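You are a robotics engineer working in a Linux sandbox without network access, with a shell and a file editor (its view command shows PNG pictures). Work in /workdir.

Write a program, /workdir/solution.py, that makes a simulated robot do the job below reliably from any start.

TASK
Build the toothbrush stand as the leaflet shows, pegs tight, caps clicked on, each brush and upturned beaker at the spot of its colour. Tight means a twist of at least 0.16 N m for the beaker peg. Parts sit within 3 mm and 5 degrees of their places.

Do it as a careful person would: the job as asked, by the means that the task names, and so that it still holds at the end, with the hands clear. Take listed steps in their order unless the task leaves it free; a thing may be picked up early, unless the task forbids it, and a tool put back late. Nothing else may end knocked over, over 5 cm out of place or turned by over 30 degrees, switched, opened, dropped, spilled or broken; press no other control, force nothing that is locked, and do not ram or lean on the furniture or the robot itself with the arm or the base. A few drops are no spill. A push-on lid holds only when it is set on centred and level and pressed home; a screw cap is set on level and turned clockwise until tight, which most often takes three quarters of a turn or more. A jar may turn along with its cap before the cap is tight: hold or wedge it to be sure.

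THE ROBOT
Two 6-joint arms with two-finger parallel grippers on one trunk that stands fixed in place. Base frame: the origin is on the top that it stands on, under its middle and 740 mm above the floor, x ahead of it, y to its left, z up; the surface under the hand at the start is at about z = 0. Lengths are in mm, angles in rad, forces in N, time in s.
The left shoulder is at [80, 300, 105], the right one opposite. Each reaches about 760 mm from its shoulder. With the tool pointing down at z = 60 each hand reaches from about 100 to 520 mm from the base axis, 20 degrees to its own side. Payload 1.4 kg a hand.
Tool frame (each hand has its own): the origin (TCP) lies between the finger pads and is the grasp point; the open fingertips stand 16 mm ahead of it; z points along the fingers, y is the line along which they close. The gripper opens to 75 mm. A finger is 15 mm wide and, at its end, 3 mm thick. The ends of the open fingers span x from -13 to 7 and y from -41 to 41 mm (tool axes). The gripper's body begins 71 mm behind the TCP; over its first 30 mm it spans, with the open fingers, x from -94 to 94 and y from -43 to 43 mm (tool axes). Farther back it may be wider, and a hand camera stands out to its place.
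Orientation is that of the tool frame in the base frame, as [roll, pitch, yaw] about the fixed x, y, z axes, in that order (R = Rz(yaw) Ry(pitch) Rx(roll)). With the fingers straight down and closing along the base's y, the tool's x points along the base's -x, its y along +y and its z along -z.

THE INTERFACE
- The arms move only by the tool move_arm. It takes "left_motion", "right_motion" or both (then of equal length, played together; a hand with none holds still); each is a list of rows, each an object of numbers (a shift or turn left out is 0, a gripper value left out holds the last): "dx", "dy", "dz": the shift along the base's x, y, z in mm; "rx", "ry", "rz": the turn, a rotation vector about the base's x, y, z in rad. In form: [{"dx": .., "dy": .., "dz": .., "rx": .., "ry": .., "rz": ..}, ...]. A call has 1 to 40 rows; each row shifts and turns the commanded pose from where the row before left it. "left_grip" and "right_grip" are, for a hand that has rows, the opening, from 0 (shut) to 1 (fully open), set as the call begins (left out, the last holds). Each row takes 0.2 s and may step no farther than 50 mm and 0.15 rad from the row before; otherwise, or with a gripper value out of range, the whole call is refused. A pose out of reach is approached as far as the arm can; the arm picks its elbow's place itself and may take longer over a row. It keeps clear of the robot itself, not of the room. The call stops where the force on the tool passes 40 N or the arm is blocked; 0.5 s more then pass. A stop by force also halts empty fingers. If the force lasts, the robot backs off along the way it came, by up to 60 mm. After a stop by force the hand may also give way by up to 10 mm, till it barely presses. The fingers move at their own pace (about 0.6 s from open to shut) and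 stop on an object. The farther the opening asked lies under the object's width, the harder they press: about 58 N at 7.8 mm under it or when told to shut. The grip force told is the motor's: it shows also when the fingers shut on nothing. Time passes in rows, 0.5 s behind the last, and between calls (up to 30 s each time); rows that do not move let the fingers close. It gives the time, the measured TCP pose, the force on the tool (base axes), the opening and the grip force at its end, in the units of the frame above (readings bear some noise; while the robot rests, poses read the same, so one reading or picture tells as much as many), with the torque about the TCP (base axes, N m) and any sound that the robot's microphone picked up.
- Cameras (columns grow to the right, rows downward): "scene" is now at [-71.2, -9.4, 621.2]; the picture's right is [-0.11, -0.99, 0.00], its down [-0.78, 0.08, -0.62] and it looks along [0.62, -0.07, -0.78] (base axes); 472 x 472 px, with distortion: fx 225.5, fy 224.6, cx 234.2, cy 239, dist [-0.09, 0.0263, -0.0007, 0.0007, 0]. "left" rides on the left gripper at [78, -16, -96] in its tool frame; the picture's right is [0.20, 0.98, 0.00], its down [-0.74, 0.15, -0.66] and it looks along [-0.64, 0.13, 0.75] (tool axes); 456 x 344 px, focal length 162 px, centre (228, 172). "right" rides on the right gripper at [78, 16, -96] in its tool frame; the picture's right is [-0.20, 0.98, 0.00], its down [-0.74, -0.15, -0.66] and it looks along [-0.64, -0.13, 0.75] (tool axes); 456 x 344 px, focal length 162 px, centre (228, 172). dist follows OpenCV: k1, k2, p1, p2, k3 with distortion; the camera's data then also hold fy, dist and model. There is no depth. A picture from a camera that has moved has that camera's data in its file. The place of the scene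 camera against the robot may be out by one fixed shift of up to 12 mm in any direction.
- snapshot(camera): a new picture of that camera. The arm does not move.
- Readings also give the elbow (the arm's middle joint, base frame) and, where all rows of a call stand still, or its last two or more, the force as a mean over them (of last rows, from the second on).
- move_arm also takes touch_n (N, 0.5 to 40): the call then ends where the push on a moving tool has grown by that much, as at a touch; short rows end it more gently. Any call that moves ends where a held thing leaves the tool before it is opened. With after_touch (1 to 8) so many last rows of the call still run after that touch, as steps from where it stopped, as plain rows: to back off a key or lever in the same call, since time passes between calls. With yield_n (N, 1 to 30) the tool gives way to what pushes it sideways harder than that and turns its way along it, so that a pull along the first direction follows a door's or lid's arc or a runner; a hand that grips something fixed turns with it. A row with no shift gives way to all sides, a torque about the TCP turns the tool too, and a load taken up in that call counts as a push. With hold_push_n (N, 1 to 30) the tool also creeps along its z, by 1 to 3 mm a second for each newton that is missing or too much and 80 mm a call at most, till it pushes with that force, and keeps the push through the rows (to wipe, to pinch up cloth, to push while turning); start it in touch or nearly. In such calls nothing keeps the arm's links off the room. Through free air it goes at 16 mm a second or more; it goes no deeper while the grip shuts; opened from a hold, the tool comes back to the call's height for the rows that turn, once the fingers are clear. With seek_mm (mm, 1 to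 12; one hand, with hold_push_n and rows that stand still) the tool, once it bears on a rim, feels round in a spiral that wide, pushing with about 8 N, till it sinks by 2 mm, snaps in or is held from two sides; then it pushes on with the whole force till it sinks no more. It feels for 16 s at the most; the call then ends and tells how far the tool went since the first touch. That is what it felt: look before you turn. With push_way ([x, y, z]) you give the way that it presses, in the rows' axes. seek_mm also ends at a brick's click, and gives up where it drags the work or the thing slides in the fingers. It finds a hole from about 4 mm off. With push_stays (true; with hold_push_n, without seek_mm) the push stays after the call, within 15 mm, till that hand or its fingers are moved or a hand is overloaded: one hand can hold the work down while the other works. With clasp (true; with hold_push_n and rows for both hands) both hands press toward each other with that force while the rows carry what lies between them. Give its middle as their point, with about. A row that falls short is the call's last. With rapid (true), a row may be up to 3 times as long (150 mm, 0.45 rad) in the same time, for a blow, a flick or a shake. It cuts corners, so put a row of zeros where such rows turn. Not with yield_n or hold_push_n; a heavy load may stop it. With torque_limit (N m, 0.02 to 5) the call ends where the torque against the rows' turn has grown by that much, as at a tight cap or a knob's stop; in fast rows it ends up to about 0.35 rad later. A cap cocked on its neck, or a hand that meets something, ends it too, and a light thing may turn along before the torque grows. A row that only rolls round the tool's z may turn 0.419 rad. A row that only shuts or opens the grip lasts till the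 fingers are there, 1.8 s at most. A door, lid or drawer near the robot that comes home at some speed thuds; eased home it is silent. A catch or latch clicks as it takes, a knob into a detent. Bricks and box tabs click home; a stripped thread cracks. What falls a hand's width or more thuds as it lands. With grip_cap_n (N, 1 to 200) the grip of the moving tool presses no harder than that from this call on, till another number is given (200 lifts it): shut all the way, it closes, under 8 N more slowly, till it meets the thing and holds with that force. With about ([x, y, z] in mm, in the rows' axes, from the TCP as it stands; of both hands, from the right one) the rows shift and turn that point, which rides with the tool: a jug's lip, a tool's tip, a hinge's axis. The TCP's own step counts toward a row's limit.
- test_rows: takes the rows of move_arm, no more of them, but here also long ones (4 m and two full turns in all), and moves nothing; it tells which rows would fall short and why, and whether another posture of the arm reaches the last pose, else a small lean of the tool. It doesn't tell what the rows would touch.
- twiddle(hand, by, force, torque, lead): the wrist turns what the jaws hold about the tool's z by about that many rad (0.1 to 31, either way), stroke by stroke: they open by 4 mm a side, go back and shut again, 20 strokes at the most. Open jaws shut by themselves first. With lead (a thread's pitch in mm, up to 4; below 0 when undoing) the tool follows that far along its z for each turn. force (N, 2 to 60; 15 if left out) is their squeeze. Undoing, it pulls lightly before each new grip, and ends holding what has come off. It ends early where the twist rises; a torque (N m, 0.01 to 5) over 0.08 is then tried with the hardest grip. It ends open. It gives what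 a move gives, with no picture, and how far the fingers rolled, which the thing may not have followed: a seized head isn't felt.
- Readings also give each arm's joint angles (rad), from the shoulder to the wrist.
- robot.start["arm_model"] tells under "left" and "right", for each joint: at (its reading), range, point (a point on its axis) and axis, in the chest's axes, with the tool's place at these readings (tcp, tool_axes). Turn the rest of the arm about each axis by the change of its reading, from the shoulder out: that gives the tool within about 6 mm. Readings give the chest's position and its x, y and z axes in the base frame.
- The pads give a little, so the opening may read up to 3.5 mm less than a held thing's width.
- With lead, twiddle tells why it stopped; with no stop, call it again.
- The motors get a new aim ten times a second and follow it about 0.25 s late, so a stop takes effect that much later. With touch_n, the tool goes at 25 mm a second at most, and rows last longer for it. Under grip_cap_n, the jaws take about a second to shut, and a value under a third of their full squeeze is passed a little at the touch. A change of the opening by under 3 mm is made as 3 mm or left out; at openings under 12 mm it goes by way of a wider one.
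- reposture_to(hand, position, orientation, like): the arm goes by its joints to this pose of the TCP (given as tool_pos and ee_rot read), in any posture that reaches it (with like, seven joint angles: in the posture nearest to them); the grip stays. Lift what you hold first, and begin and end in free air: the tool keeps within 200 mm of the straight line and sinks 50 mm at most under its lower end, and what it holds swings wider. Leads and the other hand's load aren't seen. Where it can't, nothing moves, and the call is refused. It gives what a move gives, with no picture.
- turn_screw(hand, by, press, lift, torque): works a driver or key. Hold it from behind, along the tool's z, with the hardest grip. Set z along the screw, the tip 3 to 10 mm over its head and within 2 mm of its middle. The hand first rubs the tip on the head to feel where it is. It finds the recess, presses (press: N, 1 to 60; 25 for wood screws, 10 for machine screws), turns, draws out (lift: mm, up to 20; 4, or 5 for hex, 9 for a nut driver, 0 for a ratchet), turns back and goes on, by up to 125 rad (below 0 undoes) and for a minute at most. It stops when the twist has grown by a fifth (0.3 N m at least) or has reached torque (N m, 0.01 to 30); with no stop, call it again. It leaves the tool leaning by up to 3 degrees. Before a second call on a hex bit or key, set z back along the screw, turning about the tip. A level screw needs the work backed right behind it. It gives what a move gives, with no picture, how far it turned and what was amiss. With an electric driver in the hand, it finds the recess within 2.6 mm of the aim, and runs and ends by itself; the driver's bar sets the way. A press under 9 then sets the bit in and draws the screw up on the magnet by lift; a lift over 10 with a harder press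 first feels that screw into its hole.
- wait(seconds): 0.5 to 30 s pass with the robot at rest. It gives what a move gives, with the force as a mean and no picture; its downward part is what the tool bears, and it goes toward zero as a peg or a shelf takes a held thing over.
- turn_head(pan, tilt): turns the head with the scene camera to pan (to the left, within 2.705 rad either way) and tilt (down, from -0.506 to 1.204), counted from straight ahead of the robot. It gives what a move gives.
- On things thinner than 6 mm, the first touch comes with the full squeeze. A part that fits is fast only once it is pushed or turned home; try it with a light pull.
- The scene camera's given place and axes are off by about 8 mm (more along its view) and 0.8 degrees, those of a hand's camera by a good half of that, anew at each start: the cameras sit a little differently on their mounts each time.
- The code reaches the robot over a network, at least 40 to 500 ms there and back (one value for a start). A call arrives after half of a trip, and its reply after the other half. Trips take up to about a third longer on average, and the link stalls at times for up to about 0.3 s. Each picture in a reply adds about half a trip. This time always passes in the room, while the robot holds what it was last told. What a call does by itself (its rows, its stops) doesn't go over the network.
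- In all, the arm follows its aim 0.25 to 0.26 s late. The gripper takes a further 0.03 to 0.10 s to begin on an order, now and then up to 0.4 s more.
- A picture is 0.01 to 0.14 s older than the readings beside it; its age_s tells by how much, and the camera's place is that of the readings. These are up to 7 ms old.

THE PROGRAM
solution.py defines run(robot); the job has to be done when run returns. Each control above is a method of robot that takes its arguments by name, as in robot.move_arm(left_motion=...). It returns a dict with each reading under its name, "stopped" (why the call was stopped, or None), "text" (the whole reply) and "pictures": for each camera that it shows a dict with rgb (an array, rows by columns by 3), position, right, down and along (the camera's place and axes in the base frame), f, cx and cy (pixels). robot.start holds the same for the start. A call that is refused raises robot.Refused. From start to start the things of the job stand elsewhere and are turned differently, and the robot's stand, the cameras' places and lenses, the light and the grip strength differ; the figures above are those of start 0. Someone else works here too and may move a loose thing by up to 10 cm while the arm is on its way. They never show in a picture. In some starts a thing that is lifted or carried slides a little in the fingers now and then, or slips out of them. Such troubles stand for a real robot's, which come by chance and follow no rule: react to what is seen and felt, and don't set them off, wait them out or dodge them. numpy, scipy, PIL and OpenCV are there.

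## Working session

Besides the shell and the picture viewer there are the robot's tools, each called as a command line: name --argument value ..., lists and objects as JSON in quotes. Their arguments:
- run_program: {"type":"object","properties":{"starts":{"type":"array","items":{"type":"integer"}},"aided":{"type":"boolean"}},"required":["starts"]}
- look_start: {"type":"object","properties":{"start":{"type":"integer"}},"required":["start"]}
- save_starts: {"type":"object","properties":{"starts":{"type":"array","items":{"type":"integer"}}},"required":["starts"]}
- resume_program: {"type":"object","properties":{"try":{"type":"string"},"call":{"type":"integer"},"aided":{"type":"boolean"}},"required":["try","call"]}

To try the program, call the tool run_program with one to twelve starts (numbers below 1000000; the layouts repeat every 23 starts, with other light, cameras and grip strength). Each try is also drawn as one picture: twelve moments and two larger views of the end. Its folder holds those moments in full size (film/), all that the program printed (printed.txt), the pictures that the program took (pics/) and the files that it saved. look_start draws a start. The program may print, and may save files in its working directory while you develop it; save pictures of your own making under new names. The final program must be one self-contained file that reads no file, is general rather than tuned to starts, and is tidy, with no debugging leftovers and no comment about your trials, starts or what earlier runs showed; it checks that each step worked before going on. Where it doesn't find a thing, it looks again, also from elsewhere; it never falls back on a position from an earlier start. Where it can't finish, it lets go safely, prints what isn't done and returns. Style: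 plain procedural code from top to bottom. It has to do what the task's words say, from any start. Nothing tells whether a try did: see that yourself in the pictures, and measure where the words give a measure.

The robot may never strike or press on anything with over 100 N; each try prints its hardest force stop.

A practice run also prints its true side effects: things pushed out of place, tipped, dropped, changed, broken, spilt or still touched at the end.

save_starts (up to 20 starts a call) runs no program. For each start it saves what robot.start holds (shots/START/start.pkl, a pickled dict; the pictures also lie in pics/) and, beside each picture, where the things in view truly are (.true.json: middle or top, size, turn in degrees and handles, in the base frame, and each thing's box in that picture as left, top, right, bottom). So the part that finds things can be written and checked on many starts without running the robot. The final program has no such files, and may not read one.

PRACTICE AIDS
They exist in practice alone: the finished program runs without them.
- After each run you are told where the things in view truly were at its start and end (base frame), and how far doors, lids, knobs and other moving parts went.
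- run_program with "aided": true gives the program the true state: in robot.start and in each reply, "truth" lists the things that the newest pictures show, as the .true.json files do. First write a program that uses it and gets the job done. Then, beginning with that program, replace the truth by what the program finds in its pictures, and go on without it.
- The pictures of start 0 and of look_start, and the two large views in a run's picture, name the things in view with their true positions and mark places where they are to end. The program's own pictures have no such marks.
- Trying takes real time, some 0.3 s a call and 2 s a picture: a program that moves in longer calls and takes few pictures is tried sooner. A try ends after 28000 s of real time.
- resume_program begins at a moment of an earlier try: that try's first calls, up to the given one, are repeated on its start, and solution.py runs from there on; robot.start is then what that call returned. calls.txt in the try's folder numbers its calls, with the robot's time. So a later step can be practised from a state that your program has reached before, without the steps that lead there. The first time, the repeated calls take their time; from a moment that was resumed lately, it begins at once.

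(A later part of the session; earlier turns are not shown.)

```bash
cd /workdir; cat src/c_arm.py src/d_filter.py
```

```text
# ---------------------------------------------------------------- the arms

UPPER_ARM, FOREARM, CRANK, WRIST = 264.1, 252.3, 0.2407, 72.9
LINKS = [shift(), shift(x=20), shift(z=UPPER_ARM), shift(-FOREARM * np.sin(CRANK), 0, FOREARM * np.cos(CRANK)),
         shift(z=WRIST), shift()]
AXES = [Z, Y, Y, Y, X, Z]
FLANGE_TO_TCP = shift(44, 0, 167.7)
LOWEST = np.array([-2.5, -1.45, 0.35, -1.46, -1.35, -1.97])
HIGHEST = np.array([2.5, 1.95, 2.85, 1.46, 1.35, 1.97])
FRICTION = np.array([0.006, 0.015, 0.017, 0.020, 0.019, 0.027])
BACKLASH = np.array([0.0026, 0.0008, 0.0004, 0.001, 0.002, 0.0028])
WANDER = np.array([0.001, 0.001, 0.0012, 0.002, 0.002, 0.002])
FULL_GAP = 75.0

# Balls (x, y, z, radius) that cover the robot: per link in its frame, the hand in the tool's, a finger from its pad.
LINK_BALLS = [(1, 0, 0, z, 41) for z in (40, 85, 130, 175)] + [(1, 0, 0, 215, 50)] \
    + [(2, x, y, z, 46) for x, z in ((0, 0), (-55, 25)) for y in (-22, 22)] \
    + [(2, -60, 0, z, 39) for z in (75, 115, 155, 195)] \
    + [(3, 0, 0, 0, 44), (3, -35, 0, 30, 38), (3, -52, 0, 73, 40)]
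HAND_BALLS = [(-44, 0, z, 35) for z in (-168, -140, -115)] + [(x, y, -88, 25) for x in (-68, -20) for y in (-18, 18)] \
    + [(x, y, -76, 14) for x in (-82, -44, -4) for y in (-32, 32)]
CAMERA_BALLS = [(86, 17, -104, 21), (58, 12, -110, 13), (32, 8, -113, 13), (6, 4, -116, 13)]
FINGER_BALLS = [(2, 1.5, 13, 3), (3, 2, 7, 4), (-4, 2, 7, 4), (2, 2.5, -1, 5), (-10, 2.5, -1, 5)] \
    + [(x, 3, -12, 6.5) for x in (1, -10, -21)] + [(x, 5, -26, 9) for x in (-1, -18, -35)] \
    + [(x, 8, -42, 12) for x in (-3, -28, -53)] + [(x, 12, -59, 14) for x in (-3, -30, -58, -85)]
# Cuts through a finger: z, its camera side, its back edge, its thickness.
FINGER_CUTS = [(12.1, 6.2, -4.8, 2.65), (0, 6.9, -16, 4.5), (-15, 7.4, -25.9, 6.7), (-35, 8.5, -39.4, 13.7), (-58, 9, -90, 30)]


def chain(base, joints):
    """The frames of the six links and of the tool."""
    frames, pose = [], base
    for k in range(6):
        pose = pose @ LINKS[k] @ turn(AXES[k], joints[..., k])
        frames.append(pose)
    return frames + [pose @ FLANGE_TO_TCP]


def solve(base, tool):
    """The joint angles for tool poses, NaN where they are out of reach."""
    flange = inv(base) @ tool @ inv(FLANGE_TO_TCP)
    x, y, z = np.moveaxis(flange[..., :3, 3], -1, 0)
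    swing = np.arctan2(y, x)
    hand = turn(Z, -swing) @ flange
    pitch = (np.arctan2(hand[..., 0, 2], hand[..., 2, 2]) + 1) % (2 * PI) - 1
    out, up = np.hypot(x, y) - 20 - WRIST * np.sin(pitch), z - WRIST * np.cos(pitch)
    cosine = (out ** 2 + up ** 2 - UPPER_ARM ** 2 - FOREARM ** 2) / (2 * UPPER_ARM * FOREARM)
    bend = np.arccos(np.where(np.abs(cosine) <= 1, cosine, np.nan))
    shoulder = np.arctan2(out, up) - np.arctan2(FOREARM * np.sin(bend), UPPER_ARM + FOREARM * cosine)
    return np.stack([swing, shoulder, bend + CRANK, pitch - shoulder - bend - CRANK,
                     -np.arcsin(np.clip(hand[..., 1, 2], -1, 1)), np.arctan2(hand[..., 1, 0], hand[..., 1, 1])], -1)


def weights(joints):
    """The torque of gravity on each joint, in N m."""
    pitch = joints[..., 1:4].sum(-1)
    wrist = (0.79 + 0.47 * np.cos(joints[..., 4])) * np.sin(pitch)
    elbow = wrist + 4.8 * np.sin(joints[..., 1] + joints[..., 2] - CRANK)
    side = 0.47 * np.sin(joints[..., 4]) * np.cos(pitch)
    return np.stack([0 * side, elbow + 7.8 * np.sin(joints[..., 1]), elbow, wrist, side, 0 * side], -1)


def joint_errors(arm, joints):
    offset, sag, wander = arm.errors.reshape(3, 6)
    return offset + sag * weights(joints) + wander


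def true_frames(arm, joints):
    return chain(arm.base.pose, joints + joint_errors(arm, joints))


def tool_now(arm):
    return true_frames(arm, arm.joints)[6]


def joints_for(arm, tool, leeway=0.0):
    """What the joints read when the tool truly has these poses; NaN beyond their limits."""
    joints = solve(arm.base.pose, tool)
    joints = joints - joint_errors(arm, joints - arm.errors[:6])
    return np.where(((joints > LOWEST - leeway) & (joints < HIGHEST + leeway)).all(-1, keepdims=True), joints, np.nan)


def hand_balls(arm, gap):
    finger = np.array(FINGER_BALLS) + [0, gap / 2, 0, 0]
    return np.r_[HAND_BALLS, np.array(CAMERA_BALLS) * [1, arm.sign, 1, 1], finger, finger * [1, -1, 1, 1]]


def robot_balls(arm, joints, on_tool):
    """Centres and radii of the balls on the links, followed by those on the tool."""
    frames, links = true_frames(arm, joints), np.array(LINK_BALLS, float)
    centres = [carry(frames[k], links[links[:, 0] == k, 1:4]) for k in (1, 2, 3)] + [carry(frames[6], on_tool[:, :3])]
    return np.concatenate(centres, -2), np.r_[links[:, 4], on_tool[:, 3]]


def hand_solids(gap):
    solids = [box(-42, 0, -101, -58, 104, 130, "blind"), cone(-44, 0, -170, -101, 62, 62, "blind")]
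    for side in (-1, 1):
        cuts = [[(front, side * gap / 2, z), (front, side * (gap / 2 + thickness), z), (back, side * gap / 2, z)]
                for z, front, back, thickness in FINGER_CUTS]
        solids += [loft(cuts[k], cuts[k + 1], "smooth" if k < 3 else "blind") for k in range(4)]
    return solids


# ---------------------------------------------------------------- what is known, and how well

world = Bag(robot=None, arms=[], things=[], fixed=[], frames=[], scene=None, covariance=np.zeros((0, 0)),
            table_colours={}, table=np.zeros((0, 2)), floor=0.0, unseen=None)


def add_unknowns(deviations):
    first = len(world.covariance)
    world.covariance = np.pad(world.covariance, (0, len(deviations)))
    slot = slice(first, first + len(deviations))
    world.covariance[slot, slot] = np.diag(np.square(deviations))
    return slot


def add_frame(pose, deviations, **more):
    frame = Bag(pose=pose, slot=add_unknowns(deviations), **more)
    world.frames.append(frame)
    return frame


def believe(frame, pose, root, support=None):
    """Starts a frame afresh at a pose, with the root of its covariance in its own axes, and maybe on a support."""
    frame.pose = pose
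    world.covariance[frame.slot], world.covariance[:, frame.slot] = 0, 0
    if support:
        link = adjoint(inv(pose) @ support.pose)
        world.covariance[frame.slot] = link @ world.covariance[support.slot]
        world.covariance[:, frame.slot] = world.covariance[:, support.slot] @ link.T
    loosen(frame, root)


def doubt_of(pose, sideways, upward, tilt, yaw, about=(0, 0, 0)):
    """The root of a covariance that is given in the parent's axes, about a point of the thing."""
    pivot = shift(*carry(pose, about))
    return adjoint(inv(pose) @ pivot) * [sideways, sideways, upward, tilt, tilt, yaw]


def loosen(frame, root):
    world.covariance[frame.slot, frame.slot] += root @ root.T


def let_wander(arm, travel):
    """The part of the joints' error that no model explains fades as they travel."""
    slot, kept = slice(arm.slot.start + 12, arm.slot.stop), 0.95 * np.exp(-2 * travel)
    arm.errors = arm.errors * np.repeat([1, 1, kept], 6)
    world.covariance[slot] *= kept
    world.covariance[:, slot] *= kept
    world.covariance[slot, slot] += np.diag(WANDER ** 2 * (1 - kept ** 2))


def attach(pose, slopes, frame):
    """Goes on from a pose to a frame fixed to it. The slopes tell how each unknown twists the result."""
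    pose, slopes = pose @ frame.pose, slopes.copy()
    if frame.slot:
        slopes[:, frame.slot] += adjoint(pose)
    return pose, slopes


def tool_with_slopes(arm, joints):
    _, slopes = attach(np.eye(4), np.zeros((6, len(world.covariance))), arm.base)
    frames = true_frames(arm, joints)
    screws = np.stack([adjoint(frames[k])[:, 3 + AXES[k]] for k in range(6)], 1)
    slopes[:, arm.slot] = np.c_[screws, screws * weights(joints), screws]
    return frames[6], slopes


def eye_of(view):
    if view.arm:
        return attach(*tool_with_slopes(view.arm, view.joints[view.arm.side]), view.arm.mount)
    return attach(view.given, np.zeros((6, len(world.covariance))), world.scene)


def place_of(thing, view):
    if thing.holder:
        return attach(*tool_with_slopes(thing.holder, view.joints[thing.holder.side]), thing)
    return attach(np.eye(4), np.zeros((6, len(world.covariance))), thing)


def expected(thing, view):
    """The thing's pose before the camera, and how each unknown twists it in its own axes."""
    (eye, eye_slopes), (place, slopes) = eye_of(view), place_of(thing, view)
    return inv(eye) @ place, adjoint(inv(place)) @ (slopes - eye_slopes)


def absorb(measure):
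    """An iterated Kalman update. measure() gives the misfit and its slopes, both scaled by the noise."""
    frames = [frame for frame in world.frames if frame.pose is not None]
    poses, errors = np.array([frame.pose for frame in frames]), [arm.errors for arm in world.arms]
    step = np.zeros(len(world.covariance))
    for _ in range(3):
        misfit, slopes = measure()
        cross = world.covariance @ slopes.T
        gain = cross @ inv(slopes @ cross + np.eye(len(misfit)))
        step = gain @ (slopes @ step - misfit)
        for frame, pose in zip(frames, poses @ twist([step[frame.slot] for frame in frames])):
            frame.pose = pose
        for arm, before in zip(world.arms, errors):
            arm.errors = before + step[arm.slot]
    world.covariance -= gain @ cross.T
    world.covariance = (world.covariance + world.covariance.T) / 2


def absorb_sighting(thing, view, sighting):
    def measure():
        pose, slopes = expected(thing, view)
        return sighting.weight @ (untwist(inv(sighting.pose) @ pose) - sighting.rest), sighting.weight @ slopes
    absorb(measure)
```

```bash
cd /workdir; cat src/e_vision.py src/f_find.py
```

```text
# ---------------------------------------------------------------- pictures

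def view_of(camera, picture):
    """A picture with its lens, its colours against those of the table, and the robot as it then stood."""
    arm = next((arm for arm in world.arms if arm.side == camera), None)
    rgb = np.asarray(picture["rgb"], np.float32)
    view = Bag(arm=arm, given=given_pose(picture), rgb=rgb, light=(rgb / 255) ** 2.2, maps={},
               focal=np.array([picture["f"], picture.get("fy", picture["f"])]),
               middle=np.array([picture["cx"], picture["cy"]]) - 0.5, lens=np.array(picture.get("dist", [0.0] * 5)))
    if arm:
        note_joints(arm, solve(arm.shoulder, view.given @ inv(arm.given_mount)))
    view.joints = {arm.side: arm.joints for arm in world.arms}
    view.hands = {arm.side: Bag(name="hand", paint="dark", solids=hand_solids(arm.gap), gap=arm.gap, holder=arm,
                                pose=np.eye(4), slot=None) for arm in world.arms}
    logs = np.log(rgb + 4)
    colours = np.dstack([logs[..., 0] - logs[..., 2], logs[..., 1] - (logs[..., 0] + logs[..., 2]) / 2, logs.mean(2)])
    lit = colours[:150 if arm else None:2, ::2].reshape(-1, 3)
    lit = lit[lit[:, 2] > np.median(lit[:, 2]) - 0.6]
    bluest = lit[:, 0] < np.percentile(lit[:, 0], 8) + 0.08
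    table, before = np.median(lit[bluest], 0), world.table_colours.get(camera)
    if before is not None and table[0] > before[0] + 0.06:
        table = before
    world.table_colours[camera] = table
    view.colours = colours - table
    return view


def given_pose(picture):
    axes = Rotation.from_matrix(np.c_[picture["right"], picture["down"], picture["along"]])
    return pose_of(axes.as_matrix(), np.array(picture["position"], float))


def likeness(view, paint):
    """How much each pixel looks like a paint, from 0 to 1."""
    if paint not in view.maps:
        low, high = np.array(PAINTS[paint], np.float32).T
        outside = np.maximum(np.maximum(low - view.colours, view.colours - high), 0) / np.float32([0.05, 0.04, 0.13])
        view.maps[paint] = np.exp(-0.5 * (outside ** 2).sum(2))
    return view.maps[paint]


def distort(view, flat):
    k1, k2, p1, p2, k3 = view.lens
    if not k1:
        return flat
    square = np.minimum((flat ** 2).sum(-1, keepdims=True), 4)
    return (flat * (1 + square * (k1 + square * (k2 + square * k3)))
            + 2 * flat[..., :1] * flat[..., 1:] * [p1, p2] + (square + 2 * flat ** 2) * [p2, p1])


def pixels_of(view, points):
    return distort(view, points[..., :2] / np.maximum(points[..., 2:], 1)) * view.focal + view.middle


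def rays_of(view, pixels):
    flat = wanted = (pixels - view.middle) / view.focal
    for _ in range(6):
        flat = flat + wanted - distort(view, flat)
    return np.concatenate([flat, np.ones_like(flat[..., :1])], -1)


def lookup(image, pixels):
    return cv2.remap(image, pixels.astype(np.float32), None, cv2.INTER_LINEAR, borderMode=cv2.BORDER_REPLICATE)


def stage(view):
    """All known solids and the balls of the arms, in the camera's frame."""
    to_eye = inv(eye_of(view)[0])
    things = [thing for thing in world.things + world.fixed if thing.pose is not None]
    things += [view.hands[view.arm.side]] if view.arm else []
    tools = {arm.side: true_frames(arm, view.joints[arm.side])[6] for arm in world.arms}
    poses = [to_eye @ (tools[thing.holder.side] @ thing.pose if thing.holder else thing.pose) for thing in things]
    balls = [robot_balls(arm, view.joints[arm.side],
                         np.zeros((0, 4)) if arm is view.arm else hand_balls(arm, view.hands[arm.side].gap))
             for arm in world.arms]
    return Bag(things=list(zip(things, poses)), centres=carry(to_eye, np.concatenate([b[0] for b in balls])),
               radii=np.concatenate([b[1] for b in balls]))


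def first_hits(things, rays):
    """For rays from the camera: the depth of the first solid they meet, and the number of its thing."""
    depths, owners, ways = np.full(len(rays), np.inf), np.full(len(rays), -1), unit(rays)
    for number, (thing, pose) in enumerate(things):
        for solid in thing.solids:
            if solid.role == "mark":
                continue
            centre = carry(pose, solid.centre)
            along = ways @ centre
            near = np.flatnonzero((centre @ centre - along ** 2 < solid.radius ** 2) & (along > -solid.radius))
            if len(near):
                normals = solid.normals @ pose[:3, :3].T
                rates = rays[near] @ normals.T + 1e-12
                reach = (solid.offsets + normals @ pose[:3, 3]) / rates
                entry, leave = np.where(rates < 0, reach, -np.inf).max(1), np.where(rates > 0, reach, np.inf).min(1)
                hit = (entry < leave) & (entry > 0) & (entry < depths[near])
                depths[near[hit]], owners[near[hit]] = entry[hit], number
    return depths, owners


def behind_arms(scenery, points):
    ways = unit(points)
    along = ways @ scenery.centres.T
    crossed = (scenery.centres ** 2).sum(1) - along ** 2 < (scenery.radii + 3) ** 2
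    return (crossed & (along > 0) & (along < norm(points, axis=1)[:, None])).any(1)


def solid_edges(view, solid, pose):
    """Points on the outline and the creases of a solid: each with a neighbour along the edge and one on the face."""
    eye = -pose[:3, 3] @ pose[:3, :3]
    front = solid.normals @ eye > solid.offsets
    one, other = front[solid.edges[:, 2]], front[solid.edges[:, 3]]
    chosen = (one != other) | (one & other & solid.sharp & (solid.role == "body"))
    edges, crease = solid.edges[chosen], (one & other)[chosen]
    if not len(edges):
        return np.zeros((0, 10))
    starts, ends = solid.corners[edges[:, 0]], solid.corners[edges[:, 1]]
    lengths = norm(unit(starts - eye) - unit(ends - eye), axis=1) * view.focal[0] + 1e-9
    count = int(np.clip(lengths.sum() / 2.5, 10, 200))
    stations = (np.arange(count) + 0.5) * lengths.sum() / count
    k = np.searchsorted(np.cumsum(lengths), stations)
    share = ((np.cumsum(lengths)[k] - stations) / lengths[k])[:, None]
    points = starts[k] * share + ends[k] * (1 - share)
    faces = np.where(front[edges[k, 3]], edges[k, 3], edges[k, 2])
    return np.c_[points, points + 0.01 * unit(ends - starts)[k], points + 0.01 * unit(solid.middles[faces] - points),
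                 crease[k]]


def visible_edges(view, scenery, thing, pose):
    """The edges of a thing that the camera can see, with normals that point away from its paint."""
    solids = [solid for solid in thing.solids if solid.role != "blind"]
    found = [solid_edges(view, solid, pose) for solid in solids]
    mark = np.repeat([solid.role == "mark" for solid in solids], [len(rows) for rows in found])
    found = np.concatenate(found)
    crease, seen = found[:, 9] > 0, carry(pose, found[:, :9].reshape(-1, 3, 3))
    pixels, along, inward = np.moveaxis(pixels_of(view, seen), 1, 0)
    normals = unit((along - pixels)[:, ::-1] * [1, -1])
    normals *= (np.sign(((pixels - inward) * normals).sum(1)) * np.where(mark, -1, 1))[:, None]
    seen, size = seen[:, 0], np.array(view.rgb.shape[1::-1])
    k = np.flatnonzero((seen[:, 2] > 15) & (pixels > 3).all(1) & (pixels < size - 4).all(1))
    things = [(thing, pose)] + [entry for entry in scenery.things if entry[0] is not thing]
    beside = [rays_of(view, pixels[k] + side * normals[k]) for side in (2, -2)]
    depths, owners = (hits.reshape(3, -1) for hits in first_hits(things, np.concatenate([seen[k] / seen[k, 2:]] + beside)))
    alike = np.array([other.paint == thing.paint for other, _ in things] + [False])[owners[1]]
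    hidden = (depths[0] < seen[k, 2] - 1) | ((depths[1:] < seen[k, 2] - 3) & (owners[1:] > 0)).any(0)
    k = k[~hidden & ~(alike & ~crease[k] & ~mark[k]) & ~behind_arms(scenery, seen[k])]
    return Bag(points=found[k, :3], pixels=pixels[k], normals=normals[k], crease=crease[k], mark=mark[k],
               share=len(k) / max(len(found), 1))


def edge_slopes(view, edges, pose):
    """How far each edge moves along its normal, in pixels, with each component of a twist of the thing."""
    seen = carry(pose, edges.points)
    across = edges.normals * view.focal / seen[:, 2:]
    pull = np.c_[across, -(across * seen[:, :2]).sum(1) / seen[:, 2]] @ pose[:3, :3]
    return np.c_[pull, np.cross(edges.points, pull)]


def match_edges(view, paint, edges, reach):
    """How far along each normal the picture has an edge with the paint behind it, and whether it has one."""
    steps = np.arange(-reach - 2.5, reach + 2.6, 0.5)
    line = edges.pixels[:, None] + steps[:, None] * edges.normals[:, None]
    sideways = (edges.normals[:, ::-1] * [0.7, -0.7])[:, None]
    light = sum(lookup(view.light, line + k * sideways) for k in (-1, 0, 1)) / 3
    painted = lookup(likeness(view, paint), line)
    change = norm(np.gradient(light, axis=1), axis=2)
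    contrast = norm(np.gradient(light ** 0.45, axis=1), axis=2)
    inner = slice(5, -5)
    peaks = (contrast[:, inner] >= contrast[:, 4:-6]) & (contrast[:, inner] >= contrast[:, 6:-4])
    before, after = np.maximum(painted[:, 1:-9], painted[:, 3:-7]), painted[:, 9:-1]
    scores = peaks * np.minimum(contrast[:, inner], 0.05) * before * np.where(edges.crease[:, None], 1, 1 - 0.7 * after)
    best = (scores * np.exp(-0.5 * (steps[inner] / reach) ** 2)).argmax(1)
    rows = np.arange(len(best))
    window = change[rows[:, None], best[:, None] + np.arange(2, 9)]
    window = np.maximum(window - 0.3 * window.max(1, keepdims=True), 1e-9)
    return steps[best + 5] + window @ np.arange(-1.5, 1.6, 0.5) / window.sum(1), scores[rows, best] > 0.005


def rough_fit(view, scenery, thing, pose, root):
    """Draws poses from what is known and keeps closing in on those that best enclose the thing's paint."""
    mean, spread = np.zeros(6), 1.3 * np.eye(6)
    for _ in range(7):
        edges = visible_edges(view, scenery, thing, pose @ twist(root @ mean))
        k = np.flatnonzero(~edges.crease)
        if len(k) < 8:
            break
        reach = np.sqrt(((edge_slopes(view, edges, pose) @ root @ spread) ** 2).sum(1).mean())
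        if reach < 1:
            break
        k, blur = k[::1 + len(k) // 90], np.clip(reach / 2, 1, 5)
        painted = cv2.GaussianBlur(likeness(view, thing.paint), (0, 0), blur)
        draws = mean + RANDOM.normal(size=(300, 6)) @ spread.T
        pixels = pixels_of(view, carry(pose @ twist(draws @ root.T), edges.points[k]))
        step = (blur + 0.5) * edges.normals[k]
        scores = (lookup(painted, pixels - step) - lookup(painted, pixels + step)).mean(1) - 0.002 * (draws ** 2).sum(1)
        best = draws[np.argsort(-scores)[:30]]
        mean, spread = best.mean(0), np.linalg.cholesky(np.cov(best.T) + 0.1 * spread @ spread.T)
    return mean


def fit(view, scenery, thing, pose, root, coarse=1):
    """Fits a thing's edges to the picture, from a pose before the camera and the root of its covariance."""
    guess = rough_fit(view, scenery, thing, pose, root)
    for reach in (4, 3, 2, 1.5):
        fitted = pose @ twist(root @ guess)
        edges = visible_edges(view, scenery, thing, fitted)
        if (~edges.crease).sum() < 8:
            return None
        offsets, found = match_edges(view, thing.paint, edges, reach)
        slopes = edge_slopes(view, edges, fitted)
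        noise, rates, start = max(reach / 5, 0.35) * np.where(edges.crease, 1.5, 1), slopes @ root, guess
        misses = offsets
        for scale in (4, 2, 1, 1):
            trust = found / noise ** 2 / (1 + (misses / noise / scale) ** 2)
            guess = np.linalg.solve(rates.T * trust @ rates + np.eye(6), rates.T * trust @ (offsets + rates @ start))
            misses = offsets - rates @ (guess - start)
    good = (found & (np.abs(misses) < 0.8))[~edges.crease]
    information = slopes.T * trust @ slopes + 1e-6 * np.eye(6) / MODEL_ERROR ** 2
    alone = np.linalg.solve(information, slopes.T * trust @ offsets)
    weight = np.linalg.cholesky(inv(inv(information) + np.diag(coarse * MODEL_ERROR) ** 2)).T
    return Bag(pose=fitted, weight=weight, rest=alone, quality=good.mean(), count=good.sum(), share=edges.share,
               surprise=norm(guess), best=pose @ twist(root @ guess), edges=edges, offsets=offsets, found=found)


# ---------------------------------------------------------------- finding things and keeping track of them

def root_of(covariance):
    values, vectors = np.linalg.eigh(covariance)
    return vectors * np.sqrt(np.maximum(values, 0))


def convincing(sighting):
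    return sighting is not None and sighting.quality > 0.6 and sighting.count >= 10 and sighting.surprise < 6


def track(thing, view, coarse=1):
    """Looks for a thing where it is expected. True if seen, False if it is not there, None if it is out of sight."""
    pose, slopes = expected(thing, view)
    scenery = stage(view)
    edges = visible_edges(view, scenery, thing, pose)
    if (~edges.crease).sum() < 14:
        return None
    root = root_of(slopes @ world.covariance @ slopes.T + np.diag(2 * coarse * MODEL_ERROR) ** 2)
    sighting = thing.sighting = fit(view, scenery, thing, pose, root, coarse)
    if not convincing(sighting):
        return False
    absorb_sighting(thing, view, sighting)
    return True


def unexplained(view, scenery):
    """The pixels that show neither the robot nor a known thing."""
    height, width = view.rgb.shape[:2]
    grid = np.stack(np.meshgrid(np.arange(1, width, 3), np.arange(1, height, 3)), -1)
    rays = rays_of(view, grid.reshape(-1, 2))
    covered = (first_hits(scenery.things, rays)[1] >= 0) | behind_arms(scenery, 2000 * rays)
    covered = cv2.resize(covered.reshape(grid.shape[:2]).astype(np.uint8), None, fx=3, fy=3, interpolation=cv2.INTER_NEAREST)
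    return np.pad(cv2.dilate(covered, np.ones((5, 5))) == 0, (0, 2), "edge")[:height, :width]


def on_level(view, pixels, height):
    """Where the rays through pixels come down to a height; far away if they do not."""
    eye = eye_of(view)[0]
    ways = rays_of(view, pixels) @ eye[:3, :3].T
    return eye[:3, 3] + ways * (eye[2, 3] - height) / np.maximum(-ways[..., 2:], 1e-3)


def guesses(thing, view, free, rests):
    """For each patch of a thing's paint and each way it can rest, the poses on the table that fill the patch best."""
    painted, to_eye = likeness(view, thing.paint), inv(eye_of(view)[0])
    evidence = np.pad(((2 * painted - 1) * free)[1:-1, 1:-1].astype(np.float32), 1)
    mask = cv2.morphologyEx(((painted > 0.5) & free).astype(np.uint8), cv2.MORPH_OPEN, np.ones((2, 2)))
    _, _, stats, middles = cv2.connectedComponentsWithStats(cv2.morphologyEx(mask, cv2.MORPH_CLOSE, np.ones((3, 3))))
    size = np.ptp(thing.points, axis=0)
    for area, middle in zip(stats[1:, 4], middles[1:]):
        for rest in rests:
            points = carry(rest, thing.points)
            centre = points.mean(0)
            spot = on_level(view, middle, centre[2])
            depth = carry(to_eye, spot)[2]
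            if not over_table(spot) or not 0.12 < area * (depth / view.focal[0]) ** 2 / np.prod(np.sort(size)[1:]) < 4:
                continue
            slides = RANDOM.normal(size=(2, 50, 72)) * size.max() * np.linspace(0, 0.15, 50)[:, None]
            poses = shift(spot[0] + slides[0], spot[1] + slides[1]) @ turn(Z, np.arange(72) * PI / 36) @ shift(*-centre[:2])
            inner = (centre + 0.85 * (points - centre))[::1 + len(points) // 50]
            pixels = pixels_of(view, carry(to_eye @ poses.reshape(-1, 4, 4), inner))
            scores = lookup(evidence, pixels).mean(1).reshape(50, 72)
            halves = [np.unravel_index(scores.argmax(), scores.shape)]
            opposite = (halves[0][1] + 36) % 72
            halves.append((scores[:, opposite].argmax(), opposite))
            for k in halves[:1 if thing.kind.symmetry % 2 == 0 and rest[2, 2] > 0.9 else 2]:
                if scores[k] > 0.1:
                    yield poses[k] @ rest


def map_table(view):
    """Adds what a picture shows of the table top to its known outline."""
    mask = cv2.erode((likeness(view, "table") > 0.6).astype(np.uint8), np.ones((3, 3)))
    _, labels, stats, _ = cv2.connectedComponentsWithStats(mask)
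    rows, columns = np.nonzero(np.isin(labels, np.flatnonzero(stats[:, 4] > 1500)) & (mask > 0))
    points = on_level(view, np.c_[columns, rows][::7], 0)[:, :2]
    points = np.r_[world.table, points[norm(points, axis=1) < 1200]].astype(np.float32)
    world.table = cv2.convexHull(points)[:, 0]


def over_table(point):
    return cv2.pointPolygonTest(world.table, (float(point[0]), float(point[1])), True) > -30


def try_guesses(thing, view, poses, fixture=None):
    """Puts a thing at the pose that the picture bears out best, if it bears out any."""
    scenery, to_eye, results = stage(view), inv(eye_of(view)[0]), []
    middle, size = thing.points.mean(0), np.ptp(thing.points, axis=0).max()
    for pose in poses:
        root = doubt_of(pose, 1, 0.5, 0.03, 0.1) if fixture else doubt_of(pose, 3 + size / 25, 1, 0.015, 0.1, middle)
        sighting = fit(view, scenery, thing, to_eye @ pose, root)
        if convincing(sighting) and sighting.share > 0.25:
            results.append((sighting.count * sighting.quality ** 3, inv(to_eye) @ sighting.best, pose, sighting))
    if not results:
        return False
    _, pose, guess, thing.sighting = max(results, key=lambda result: result[0])
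    if fixture:
        believe(thing, guess, doubt_of(guess, 0.8, 0.3, 0.02, 0.15 if thing.name == "brush" else 0.02), fixture)
    else:
        level = shift(*carry(pose, middle)[:2]) @ turn(Z, untwist(pose @ inv(guess))[5]) @ shift(*-carry(guess, middle)[:2]) @ guess
        believe(thing, level, doubt_of(level, 30, 0.2, 0.002, 0.3 * (thing.kind.symmetry < 24 or level[2, 2] < 0.9), middle))
    absorb_sighting(thing, view, thing.sighting)
    return True
```

```bash
cd /workdir; cat src/g_plan.py src/h_move.py src/i_survey.py src/y_setup.py; cat dev/h.py dev/t1.py
```

```text
# ---------------------------------------------------------------- keeping clear

LEVERS = np.array([400, 400, 350, 230, 170, 110])
SIGHT = 40.0
NOTHING = np.zeros((0, 3))


def other_arm(arm):
    return next(other for other in world.arms if other is not arm)


def distances(points, thing):
    """How far points are at least from a thing."""
    local = (points - thing.pose[:3, 3]) @ thing.pose[:3, :3]
    return np.min([(local @ solid.normals.T - solid.offsets).max(1) for solid in thing.solids if solid.role != "mark"], 0)


def clearance(arm, joints, gap, load=NOTHING, ignoring=None):
    """The least distance of the arm and its load from everything else, up to SIGHT. Large parts count as padded."""
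    joints = np.asarray(joints)
    centres, radii = robot_balls(arm, joints, np.r_[hand_balls(arm, gap), np.c_[load, np.full(len(load), 2)]])
    radii = radii + np.clip(radii - 8, 0, 5)
    points, sizes = centres.reshape(-1, 3), np.tile(radii, len(joints))
    beyond_wrist = np.tile(np.arange(len(radii)) >= len(LINK_BALLS), len(joints))
    room = np.minimum(points[:, 2] - sizes - world.floor * beyond_wrist, SIGHT)
    for thing in world.things + world.fixed:
        if thing.pose is None or thing.holder or thing is ignoring:
            continue
        corners = carry(thing.pose, np.concatenate([solid.corners for solid in thing.solids]))
        near = np.flatnonzero(points[:, 2] - sizes < corners[:, 2].max() + SIGHT)
        for axis in (X, Y):
            near = near[np.abs(points[near, axis] - (corners[:, axis].max() + corners[:, axis].min()) / 2)
                        < np.ptp(corners[:, axis]) / 2 + sizes[near] + SIGHT]
        if thing is arm.pedestal:
            near = near[beyond_wrist[near]]
        room[near] = np.minimum(room[near], distances(points[near], thing) - sizes[near])
    other = other_arm(arm)
    far_centres, far_radii = robot_balls(other, other.rest, hand_balls(other, FULL_GAP))
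    near = np.flatnonzero(((points > far_centres.min(0) - 150) & (points < far_centres.max(0) + 150)).all(1))
    if len(near):
        room[near] = np.minimum(room[near], (cdist(points[near], far_centres) - far_radii).min(1) - sizes[near] - 10)
    room, hand = room.reshape(len(joints), -1), slice(len(LINK_BALLS), None)
    for k in range(5):
        room[:, hand] = np.minimum(room[:, hand], norm(centres[:, hand] - centres[:, k:k + 1], axis=2) - radii[hand] - radii[k])
    return room.min(1)


def load_of(arm):
    return carry(arm.held.pose, arm.held.points) if arm.held else NOTHING


def travel(one, other):
    return norm((one - other) * LEVERS, axis=-1)


def route(arm, goal, gap, margin=20):
    """Joint waypoints from where the arm is to the goal, or None: the shortest clear way through random postures."""
    ends, load = np.array([arm.joints, goal]), load_of(arm)
    at_ends = clearance(arm, ends, gap, load)

    def clear(joints):
        needed = np.minimum(margin, (at_ends - 1.5 + 0.2 * np.maximum(travel(joints[:, None], ends) - 10, 0)).min(1))
        return clearance(arm, joints, gap, load) >= needed

    for count, spread in ((0, 0), (150, 0.15), (300, 0.3), (400, 0.5), (500, 0.8)):
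        nodes = ends[0] + np.clip(RANDOM.uniform(-0.3, 1.3, (count, 1)), 0, 1) * (ends[1] - ends[0])
        nodes = np.clip(nodes + spread * (RANDOM.normal(size=(count, 6)) * [0.7, 0.7, 0.7, 1, 1, 1.5] - [0, 0.5, 0.5, 0, 0, 0]),
                        LOWEST, HIGHEST)
        nodes = np.r_[ends, nodes[clear(nodes)]] if count else ends
        costs, checked = travel(nodes[:, None], nodes) + 40, set()
        for _ in range(120):
            before = dijkstra(costs, indices=1, return_predecessors=True)[1]
            if before[0] < 0:
                break
            way = [0]
            while way[-1] != 1:
                way.append(before[way[-1]])
            for a, b in zip(way, way[1:]):
                if (a, b) not in checked and not clear(np.linspace(nodes[a], nodes[b], 2 + int(costs[a, b] / 14))).all():
                    costs[a, b] = costs[b, a] = 0
                    break
                checked.add((a, b))
            else:
                return nodes[way]
    return None


# ---------------------------------------------------------------- moving

class Setback(Exception):
    """A step did not go as it should."""


def pose_in(reply, side):
    return pose_of(Rotation.from_euler("xyz", reply[side + "_ee_rot"]).as_matrix(), np.array(reply[side + "_tool_pos"]))


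def note_joints(arm, reading):
    """The motors' readings run ahead of the links by the backlash, on the side that they pull to."""
    joints = reading - BACKLASH * np.clip(2 * (arm.aim - reading) / FRICTION, -1, 1)
    let_wander(arm, norm(joints - arm.joints))
    arm.joints = joints


def note(arm, reply):
    arm.reply, arm.gap = reply, reply[arm.side + "_finger_gap"]
    tool = pose_in(reply, arm.side)
    if reply["stopped"]:
        arm.command = tool
    arm.aim = solve(arm.shoulder, arm.command)
    note_joints(arm, solve(arm.shoulder, tool))


def take_command(arm):
    """Makes the commanded pose a known one again, after a call that shifted it by itself."""
    arm.command = chain(arm.shoulder, np.clip(arm.joints + arm.lag.mean(0), LOWEST, HIGHEST))[6]
    note(arm, world.robot.reposture_to(hand=arm.side, position=arm.command[:3, 3].tolist(),
                                       orientation=Rotation.from_matrix(arm.command[:3, :3]).as_euler("xyz").tolist()))


def send(arm, aims, gap=None, **options):
    """Commands joint angles, one row each unless it is too long. True if the call ran to its end."""
    rows = []
    for pose in chain(arm.shoulder, np.array(aims))[6]:
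        last = rows[-1][1] if rows else arm.command
        step = np.r_[pose[:3, 3] - last[:3, 3], untwist(pose @ inv(last))[3:]]
        count = 1 + int(max(norm(step[:3]) / 49, norm(step[3:]) / 0.148))
        for k in range(1, count + 1):
            reached = pose_of(twist(step * k / count)[:3, :3] @ last[:3, :3], last[:3, 3] + step[:3] * k / count)
            rows.append((dict(zip(("dx", "dy", "dz", "rx", "ry", "rz"), (step / count).tolist())), reached))
    if gap is not None:
        options[arm.side + "_grip"] = float(np.clip(gap / FULL_GAP, 0, 1))
    for first in range(0, len(rows), 40):
        options[arm.side + "_motion"] = [row for row, _ in rows[first:first + 40]]
        arm.command = rows[first:first + 40][-1][1]
        reply = world.robot.move_arm(**options)
        note(arm, reply)
        if "out of reach" in reply["text"]:
            take_command(arm)
        if reply["stopped"] or "out of reach" in reply["text"]:
            return False
    return True


def glide(arm, path, gap=None, free=True, **options):
    """Follows joint angles, each joint aimed ahead by what friction holds it back. In free air that lag is learnt."""
    start, aims, aim, anchor = arm.joints, [], arm.aim, arm.joints
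    ways = np.zeros(6)
    for joints in path:
        moving = np.abs(joints - anchor) * LEVERS > 0.12
        ways = np.where(moving, np.sign(joints - anchor), ways)
        anchor = np.where(moving, joints, anchor)
        aim = np.where(moving, joints + np.where(ways > 0, arm.lag[1], arm.lag[0]), aim)
        aims.append(np.clip(aim, LOWEST - 0.07, HIGHEST + 0.07))
    done = send(arm, aims + aims[-1:] * 2, gap, **options)
    if done and free:
        lag = arm.aim - arm.joints
        slid = np.abs(arm.joints - start) > 0.001
        for side, way in enumerate((-1, 1)):
            learnt = np.where(slid, lag, way * np.maximum(way * lag, way * arm.lag[side]) + way * 0.05 * FRICTION)
            arm.lag[side] = np.where(ways == way, way * np.clip(way * learnt, 0, 3 * FRICTION), arm.lag[side])
    return done


def go(arm, goal, gap=None):
    """Takes the arm round all known things to a posture; the other arm makes way first."""
    park(other_arm(arm))
    way = route(arm, goal, arm.gap if gap is None else max(gap, arm.gap))
    if way is None:
        raise Setback("no clear way for the %s arm" % arm.side)
    arm.parked = False
    if not glide(arm, np.concatenate([np.linspace(a, b, 3 + int(travel(a, b) / 45))[1:] for a, b in zip(way, way[1:])]), gap):
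        raise Setback("the %s arm was stopped on its way" % arm.side)


def park(arm):
    if not arm.parked:
        go(arm, arm.rest)
        arm.parked = True


def line(arm, goal, pace=6.0):
    """Joint angles along the straight way from the tool's pose to another."""
    start = tool_now(arm)
    step = np.r_[goal[:3, 3] - start[:3, 3], untwist(goal @ inv(start))[3:]]
    count = 1 + int(max(norm(step[:3]), 150 * norm(step[3:])) / pace)
    steps = np.arange(1, count + 1)[:, None] / count * step
    path = joints_for(arm, pose_of(twist(steps)[:, :3, :3] @ start[:3, :3], start[:3, 3] + steps[:, :3]), 0.04)
    if np.isnan(path).any():
        raise Setback("out of the %s arm's reach" % arm.side)
    return path


def slide(arm, goal, pace=6.0, gap=None, **options):
    return glide(arm, line(arm, goal, pace), gap, **options)


def settle(arm, goal, points, within):
    """Corrects the tool's pose until the given points of it are near enough to where the goal has them."""
    for _ in range(6):
        miss = norm(carry(tool_now(arm), points) - carry(goal, points), axis=1).max()
        print("    settle %.2f" % miss, ((joints_for(arm, goal, 0.04) - arm.joints) * 1e3).round(1))  # dev
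        if miss < within:
            return True
        if not slide(arm, goal):
            return False
    return False


# ---------------------------------------------------------------- looking round

def named(name):
    return [thing for thing in world.things if thing.name == name]


def middle_of(thing):
    return carry(thing.pose, thing.points.mean(0))


def find(thing, view):
    """Looks for a thing in a picture: in the holes of its fixture if it starts in one, else on the table."""
    if thing.name in FIXTURES and not thing.handled:
        name, holes, depth = FIXTURES[thing.name]
        fixture, foot = named(name)[0], named("foot")[0]
        if fixture.pose is None or foot.pose is None:
            return False
        taken = [other.pose[:2, 3] for other in named(thing.name) if other.pose is not None]
        poses = [pose_of(foot.pose[:3, :3], carry(fixture.pose, [x, 0, depth])) for x in holes]
        return try_guesses(thing, view, [pose for pose in poses if all(norm(pose[:2, 3] - at) > 15 for at in taken)], fixture)
    return try_guesses(thing, view, list(guesses(thing, view, unexplained(view, stage(view)), thing.kind.rests)))


def study(view, first=()):
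    """Learns what a picture has to tell: tracks the known things and looks for the missing ones."""
    eye, seen = eye_of(view)[0][:3, 3], {}
    known = [thing for thing in world.things if thing.pose is not None and not thing.holder and not any(thing is t for t in first)]
    for thing in list(first) + sorted(known, key=lambda thing: (thing.name != "foot", norm(middle_of(thing) - eye))):
        if not view.arm or thing.holder or norm(middle_of(thing) - eye) < 520 or any(thing is t for t in first):
            seen[id(thing)] = track(thing, view)
    missing = [thing for thing in world.things if thing.pose is None]
    for thing in missing:
        seen[id(thing)] = find(thing, view)
    if missing:
        pixels = pixels_of(view, carry(inv(eye_of(view)[0]), world.unseen))
        bare = cv2.erode(np.pad(likeness(view, "table")[2:-2, 2:-2], 2), np.ones((5, 5)))
        world.unseen = world.unseen[(lookup(bare, pixels[None])[0] < 0.4) | (norm(world.unseen - eye, axis=1) > 1000)] \
            if len(world.unseen) else world.unseen
    print("  look", view.arm.side if view.arm else "scene", " ".join("%s%s%s" % (t.name[:4], "" if seen[id(t)] else "!", "%d/%d" % (t.sighting.quality * 10, t.sighting.surprise) if t.sighting else "") for t in world.things if seen.get(id(t)) is not None and t.pose is not None))  # dev
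    return [seen[id(thing)] for thing in first]


def snap(camera):
    return view_of(camera, world.robot.snapshot(camera=camera)["pictures"][camera])


def lookouts(arm, targets, distance):
    """Clear postures from which the hand's camera sees one of the targets, ahead of the fingers."""
    count = 500
    targets = np.array(targets)[RANDOM.integers(len(targets), size=count)]
    outward = np.arctan2(*(targets - arm.shoulder[:3, 3]).T[1::-1]) + RANDOM.normal(0, 0.6, count)
    tools = shift(*targets.T) @ turn(Z, outward) @ turn(Y, PI - RANDOM.uniform(-0.1, 1.0, count)) \
        @ turn(Z, RANDOM.uniform(-1.4, 1.4, count)) @ shift(0, 0, 96 - distance * RANDOM.uniform(0.85, 1.25, count))
    joints = joints_for(arm, tools)
    joints = joints[~np.isnan(joints[:, 0])]
    return joints[clearance(arm, joints, FULL_GAP) > 30] if len(joints) else joints


def in_view(arm, joints, points):
    """Which points lie in the free part of the hand camera's picture, unless something hides them."""
    to_eye = inv(true_frames(arm, joints)[6] @ arm.mount.pose)
    x, y, z = carry(to_eye, points).T
    inside = (np.abs(x) < 1.25 * z) & (y > -z) & (y < -0.2 * z) & (z < 480)
    things = [(thing, to_eye @ thing.pose) for thing in world.things + world.fixed if thing.pose is not None and not thing.holder]
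    inside[inside] = first_hits(things, np.c_[x, y, z][inside])[0] > 1 - 25 / z[inside]
    return inside


def calibrate(arm, count):
    """Views the foot from postures as unlike as can be, which shows the arm's errors."""
    foot, done = named("foot")[0], []
    for _ in range(count):
        options = lookouts(arm, carry(foot.pose, [(x, 0, FOOT_TOP) for x in (-90, 0, 90)]), 290)
        if not len(options):
            return
        novelty = cdist(options * [2, 2, 2, 2, 2, 1], done).min(1) if done else -travel(options, arm.joints)
        for joints in options[np.argsort(-novelty)][:30]:
            if in_view(arm, joints, foot.points[foot.points[:, 2] > 10] @ foot.pose[:3, :3].T + foot.pose[:3, 3]).mean() > 0.55:
                go(arm, joints)
                study(snap(arm.side))
                done.append(joints * [2, 2, 2, 2, 2, 1])
                break


def table_points():
    grid = np.stack(np.meshgrid(np.arange(-300, 800, 30), np.arange(-800, 801, 30), 0), -1).reshape(-1, 3).astype(float)
    reach = np.min([norm(grid - arm.shoulder[:3, 3], axis=1) for arm in world.arms], 0)
    return np.array([point for point in grid[reach < 680] if over_table(point)])


def explore(wanted):
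    """Looks at the parts of the table not yet seen bare, until the wanted things are found."""
    for _ in range(14):
        if all(thing.pose is not None for thing in wanted):
            return
        known = [thing for thing in world.things + world.fixed if thing.pose is not None and not thing.holder]
        world.unseen = world.unseen[np.min([distances(world.unseen + [0, 0, 5], thing) for thing in known], 0) > 15]
        if len(world.unseen) < 5:
            world.unseen = table_points()
        worth = np.exp(-(norm(world.unseen - world.interest, axis=1) / 400) ** 2)
        options = [(worth @ in_view(arm, joints, world.unseen), arm, joints) for arm in world.arms
                   for joints in lookouts(arm, RANDOM.choice(world.unseen, 50, p=worth / worth.sum()), 330)[:40]]
        if options:
            _, arm, joints = max(options, key=lambda option: option[0])
            go(arm, joints)
            study(snap(arm.side))
            world.unseen = world.unseen[~in_view(arm, arm.joints, world.unseen)]
            study(snap("scene"))
    if any(thing.pose is None for thing in wanted):
        raise Setback("could not find: " + ", ".join(thing.name for thing in wanted if thing.pose is None))


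def rise(arm):
    """Lifts the hand straight up from where it starts, leaning it outward as far as the wrist needs."""
    tool, path = tool_now(arm), []
    outward = turn(Z, arm.joints[0])
    for height in np.arange(tool[2, 3] + 20, 235, 20):
        leans = shift(*tool[:2, 3], height) @ outward @ turn(Y, -np.arange(0, 0.9, 0.03)) @ outward.T @ pose_of(tool[:3, :3], [0, 0, 0])
        joints = joints_for(arm, leans, 0.03)
        path += list(joints[~np.isnan(joints[:, 0])][:1])
    if path:
        glide(arm, path, FULL_GAP)
    arm.rest = arm.joints


def choose_rest(arm):
    """A folded posture, swung out of the other arm's way if there is room."""
    swings = np.arange(-1.0, 1.3, 0.1)
    options = np.array([[-arm.sign * swing, -0.45, 1.5, 1.25, 0, 0] for swing in swings])
    arm.rest = options[np.argmax(clearance(arm, options, FULL_GAP) - 8 * np.abs(swings - 0.5))]


def survey():
    pictures, foot = world.robot.start["pictures"], named("foot")[0]
    for arm in world.arms:
        view = view_of(arm.side, pictures[arm.side])
        track(view.hands[arm.side], view, 3)
    view = view_of("scene", pictures["scene"])
    map_table(view)
    world.unseen = table_points()
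    study(view)
    for arm in world.arms:
        rise(arm)
    view = snap("scene")
    map_table(view)
    study(view)
    if foot.pose is None:
        raise Setback("could not find the foot")
    back = carry(inv(foot.pose), np.c_[world.table, 0 * world.table[:, 0]])[:, 1].max()
    print("back", back)  # dev
    world.fixed.append(Bag(name="wall", paint=None, holder=None, pose=foot.pose,
                           solids=[box(0, back + 50, 0, 900, 2000, 100), box(0, back - 55, 0, 220, 2000, 110)]))
    world.floor, world.interest = 130, foot.pose[:3, 3]
    for arm in world.arms:
        choose_rest(arm)
        go(arm, arm.rest)
        arm.parked = True
    study(snap("scene"))
    for arm in world.arms:
        calibrate(arm, 5)
        study(snap("scene"))
    explore(world.things)
    world.floor = 0
    anchor = foot.pose

    def measure():
        slopes = np.zeros((6, len(world.covariance)))
        slopes[:, foot.slot] = np.diag(10 / MODEL_ERROR)
        return untwist(inv(anchor) @ foot.pose) * 10 / MODEL_ERROR, slopes
    absorb(measure)


def set_up(robot):
    start = robot.start
    world.robot = robot
    square = np.array([(-20, -20, 0), (20, -20, 0), (20, 20, 0), (-20, 20, 0)])
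    mast = [cone(0, 0, 0, 8, 116, 116), box(0, 0, 8, 50, 84, 84), loft(square, square + [-245, 0, 700])]
    world.fixed.append(Bag(name="mast", paint="dark", solids=mast, pose=shift(), holder=None))
    for side, sign in (("left", -1), ("right", 1)):
        tool, shoulder = pose_in(start, side), shift(60, -300 * sign, 105)
        mount, joints = inv(tool) @ given_pose(start["pictures"][side]), solve(shoulder, tool)
        offsets, sags = [0.01, 0.015, 0.025, 0.045, 0.02, 0.045], [0, 0.001, 0.002, 0.005, 0.01, 0]
        pedestal = Bag(name="pedestal", paint="dark", pose=shift(*shoulder[:2, 3]), holder=None,
                       solids=[box(0, 0, 0, 8, 84, 206), cone(0, 0, 8, 145, 96, 110)])
        world.fixed.append(pedestal)
        world.arms.append(Bag(
            side=side, sign=sign, shoulder=shoulder, pedestal=pedestal, given_mount=mount, command=tool,
            joints=joints, aim=joints, rest=joints, parked=True, lag=np.outer([-1, 1], FRICTION + BACKLASH),
            gap=start[side + "_finger_gap"], held=None, reply=start,
            errors=np.r_[np.zeros(6), 0, 0.001, 0.003, 0.005, 0.02, 0, np.zeros(6)],
            slot=add_unknowns(np.r_[offsets, sags, WANDER]),
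            base=add_frame(shoulder @ turn(Y, -0.013), [9, 4, 4, 0.008, 0.01, 0.005]),
            mount=add_frame(mount, [4.5, 4.5, 5, 0.008, 0.008, 0.008])))
    world.scene = add_frame(np.eye(4), [8, 8, 10, 0.013, 0.013, 0.013])
    for name, paint in INVENTORY:
        kind = KINDS[name]
        world.things.append(add_frame(None, [0] * 6, name=name, paint=paint, kind=kind, solids=kind.solids,
                                      points=kind.points, holder=None, handled=False, sighting=None))
import sys,glob,pickle,json,time,numpy as np,cv2
sys.path.insert(0,'/workdir/dev')
from mont import mont,snaps
np.set_printoptions(precision=2,suppress=True,linewidth=200)
def source(): return ''.join(open(f).read() for f in sorted(glob.glob('/workdir/src/*.py')))
def load():
    import types
    m=types.ModuleType('sol');open('/tmp/sol_cat.py','w').write(source());exec(compile(source(),'/tmp/sol_cat.py','exec'),m.__dict__);return m
def overlay(m,view,sc=2,balls=False,crop=None):
    im=cv2.resize(view.rgb.astype(np.uint8),None,fx=sc,fy=sc,interpolation=cv2.INTER_CUBIC);s=m.stage(view)
    for t,p in s.things:
        if t.name=='stand' and not balls: continue
        e=m.visible_edges(view,s,t,p)
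        if not len(e.pixels): continue
        off,f=m.match_edges(view,t.paint,e,1.5)
        for uv,o,k in zip(e.pixels,off,f): cv2.circle(im,tuple(map(int,np.round((uv+.5)*sc-.5))),1 if sc>2 else 0,(0,255,0) if k and abs(o)<.8 else (255,0,0),-1)
    if balls:
        for c,r in zip(s.centres,s.radii):
            if c[2]>30: cv2.circle(im,tuple(map(int,(m.pixels_of(view,c)+.5)*sc)),int(r/np.linalg.norm(c)*view.focal[0]*sc*np.linalg.norm(c)/c[2]),(255,255,0),1)
    return im[:int(crop*sc)] if crop else im
from h import *
import io,contextlib
ims=[]
for s in (range(40) if sys.argv[1]=='all' else map(int,sys.argv[1].split(','))):
    m=load();st=pickle.load(open(f'shots/{s}/start.pkl','rb'));m.set_up(m.Bag(start=st));W=m.world;t0=time.time();o=''
    for a in W.arms:
        v=m.view_of(a.side,st['pictures'][a.side]);h=v.hands[a.side];r=m.track(h,v,3);o+=f' {r and 1}:{h.sighting.quality:.2f}'
    v=m.view_of('scene',st['pictures']['scene']);m.map_table(v);W.unseen=m.table_points()
    with contextlib.redirect_stdout(io.StringIO()): m.study(v)
    T=json.load(open(f'shots/{s}/pics/000_scene.true.json'))['things'];err=[]
    for t in W.things:
        nm=(t.paint.replace('dark','black')+' ' if t.name in('brush','beaker') else '')+{'brush':'toothbrush'}.get(t.name,t.name)
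        c=[np.array(x['centre']) for x in T if x['name'].endswith(nm)]
        if t.pose is None: o+=' no-'+t.name+('*' if len(c)>sum(u.pose is not None for u in m.named(t.name) if u.paint==t.paint) else '');continue
        p=m.carry(t.pose,(t.points.max(0)+t.points.min(0))/2);d=min([np.linalg.norm(p-x) for x in c],default=-1)
        if d>35 or(d<0 and t.name not in('foot','rack','holder','leaflet')): o+=f' BAD-{t.name}{p.round()}'
    print(s,round(time.time()-t0,1),o);ims.append(overlay(m,v,2,False))
if len(ims)<7: mont(ims,2,'v/a.png')
```

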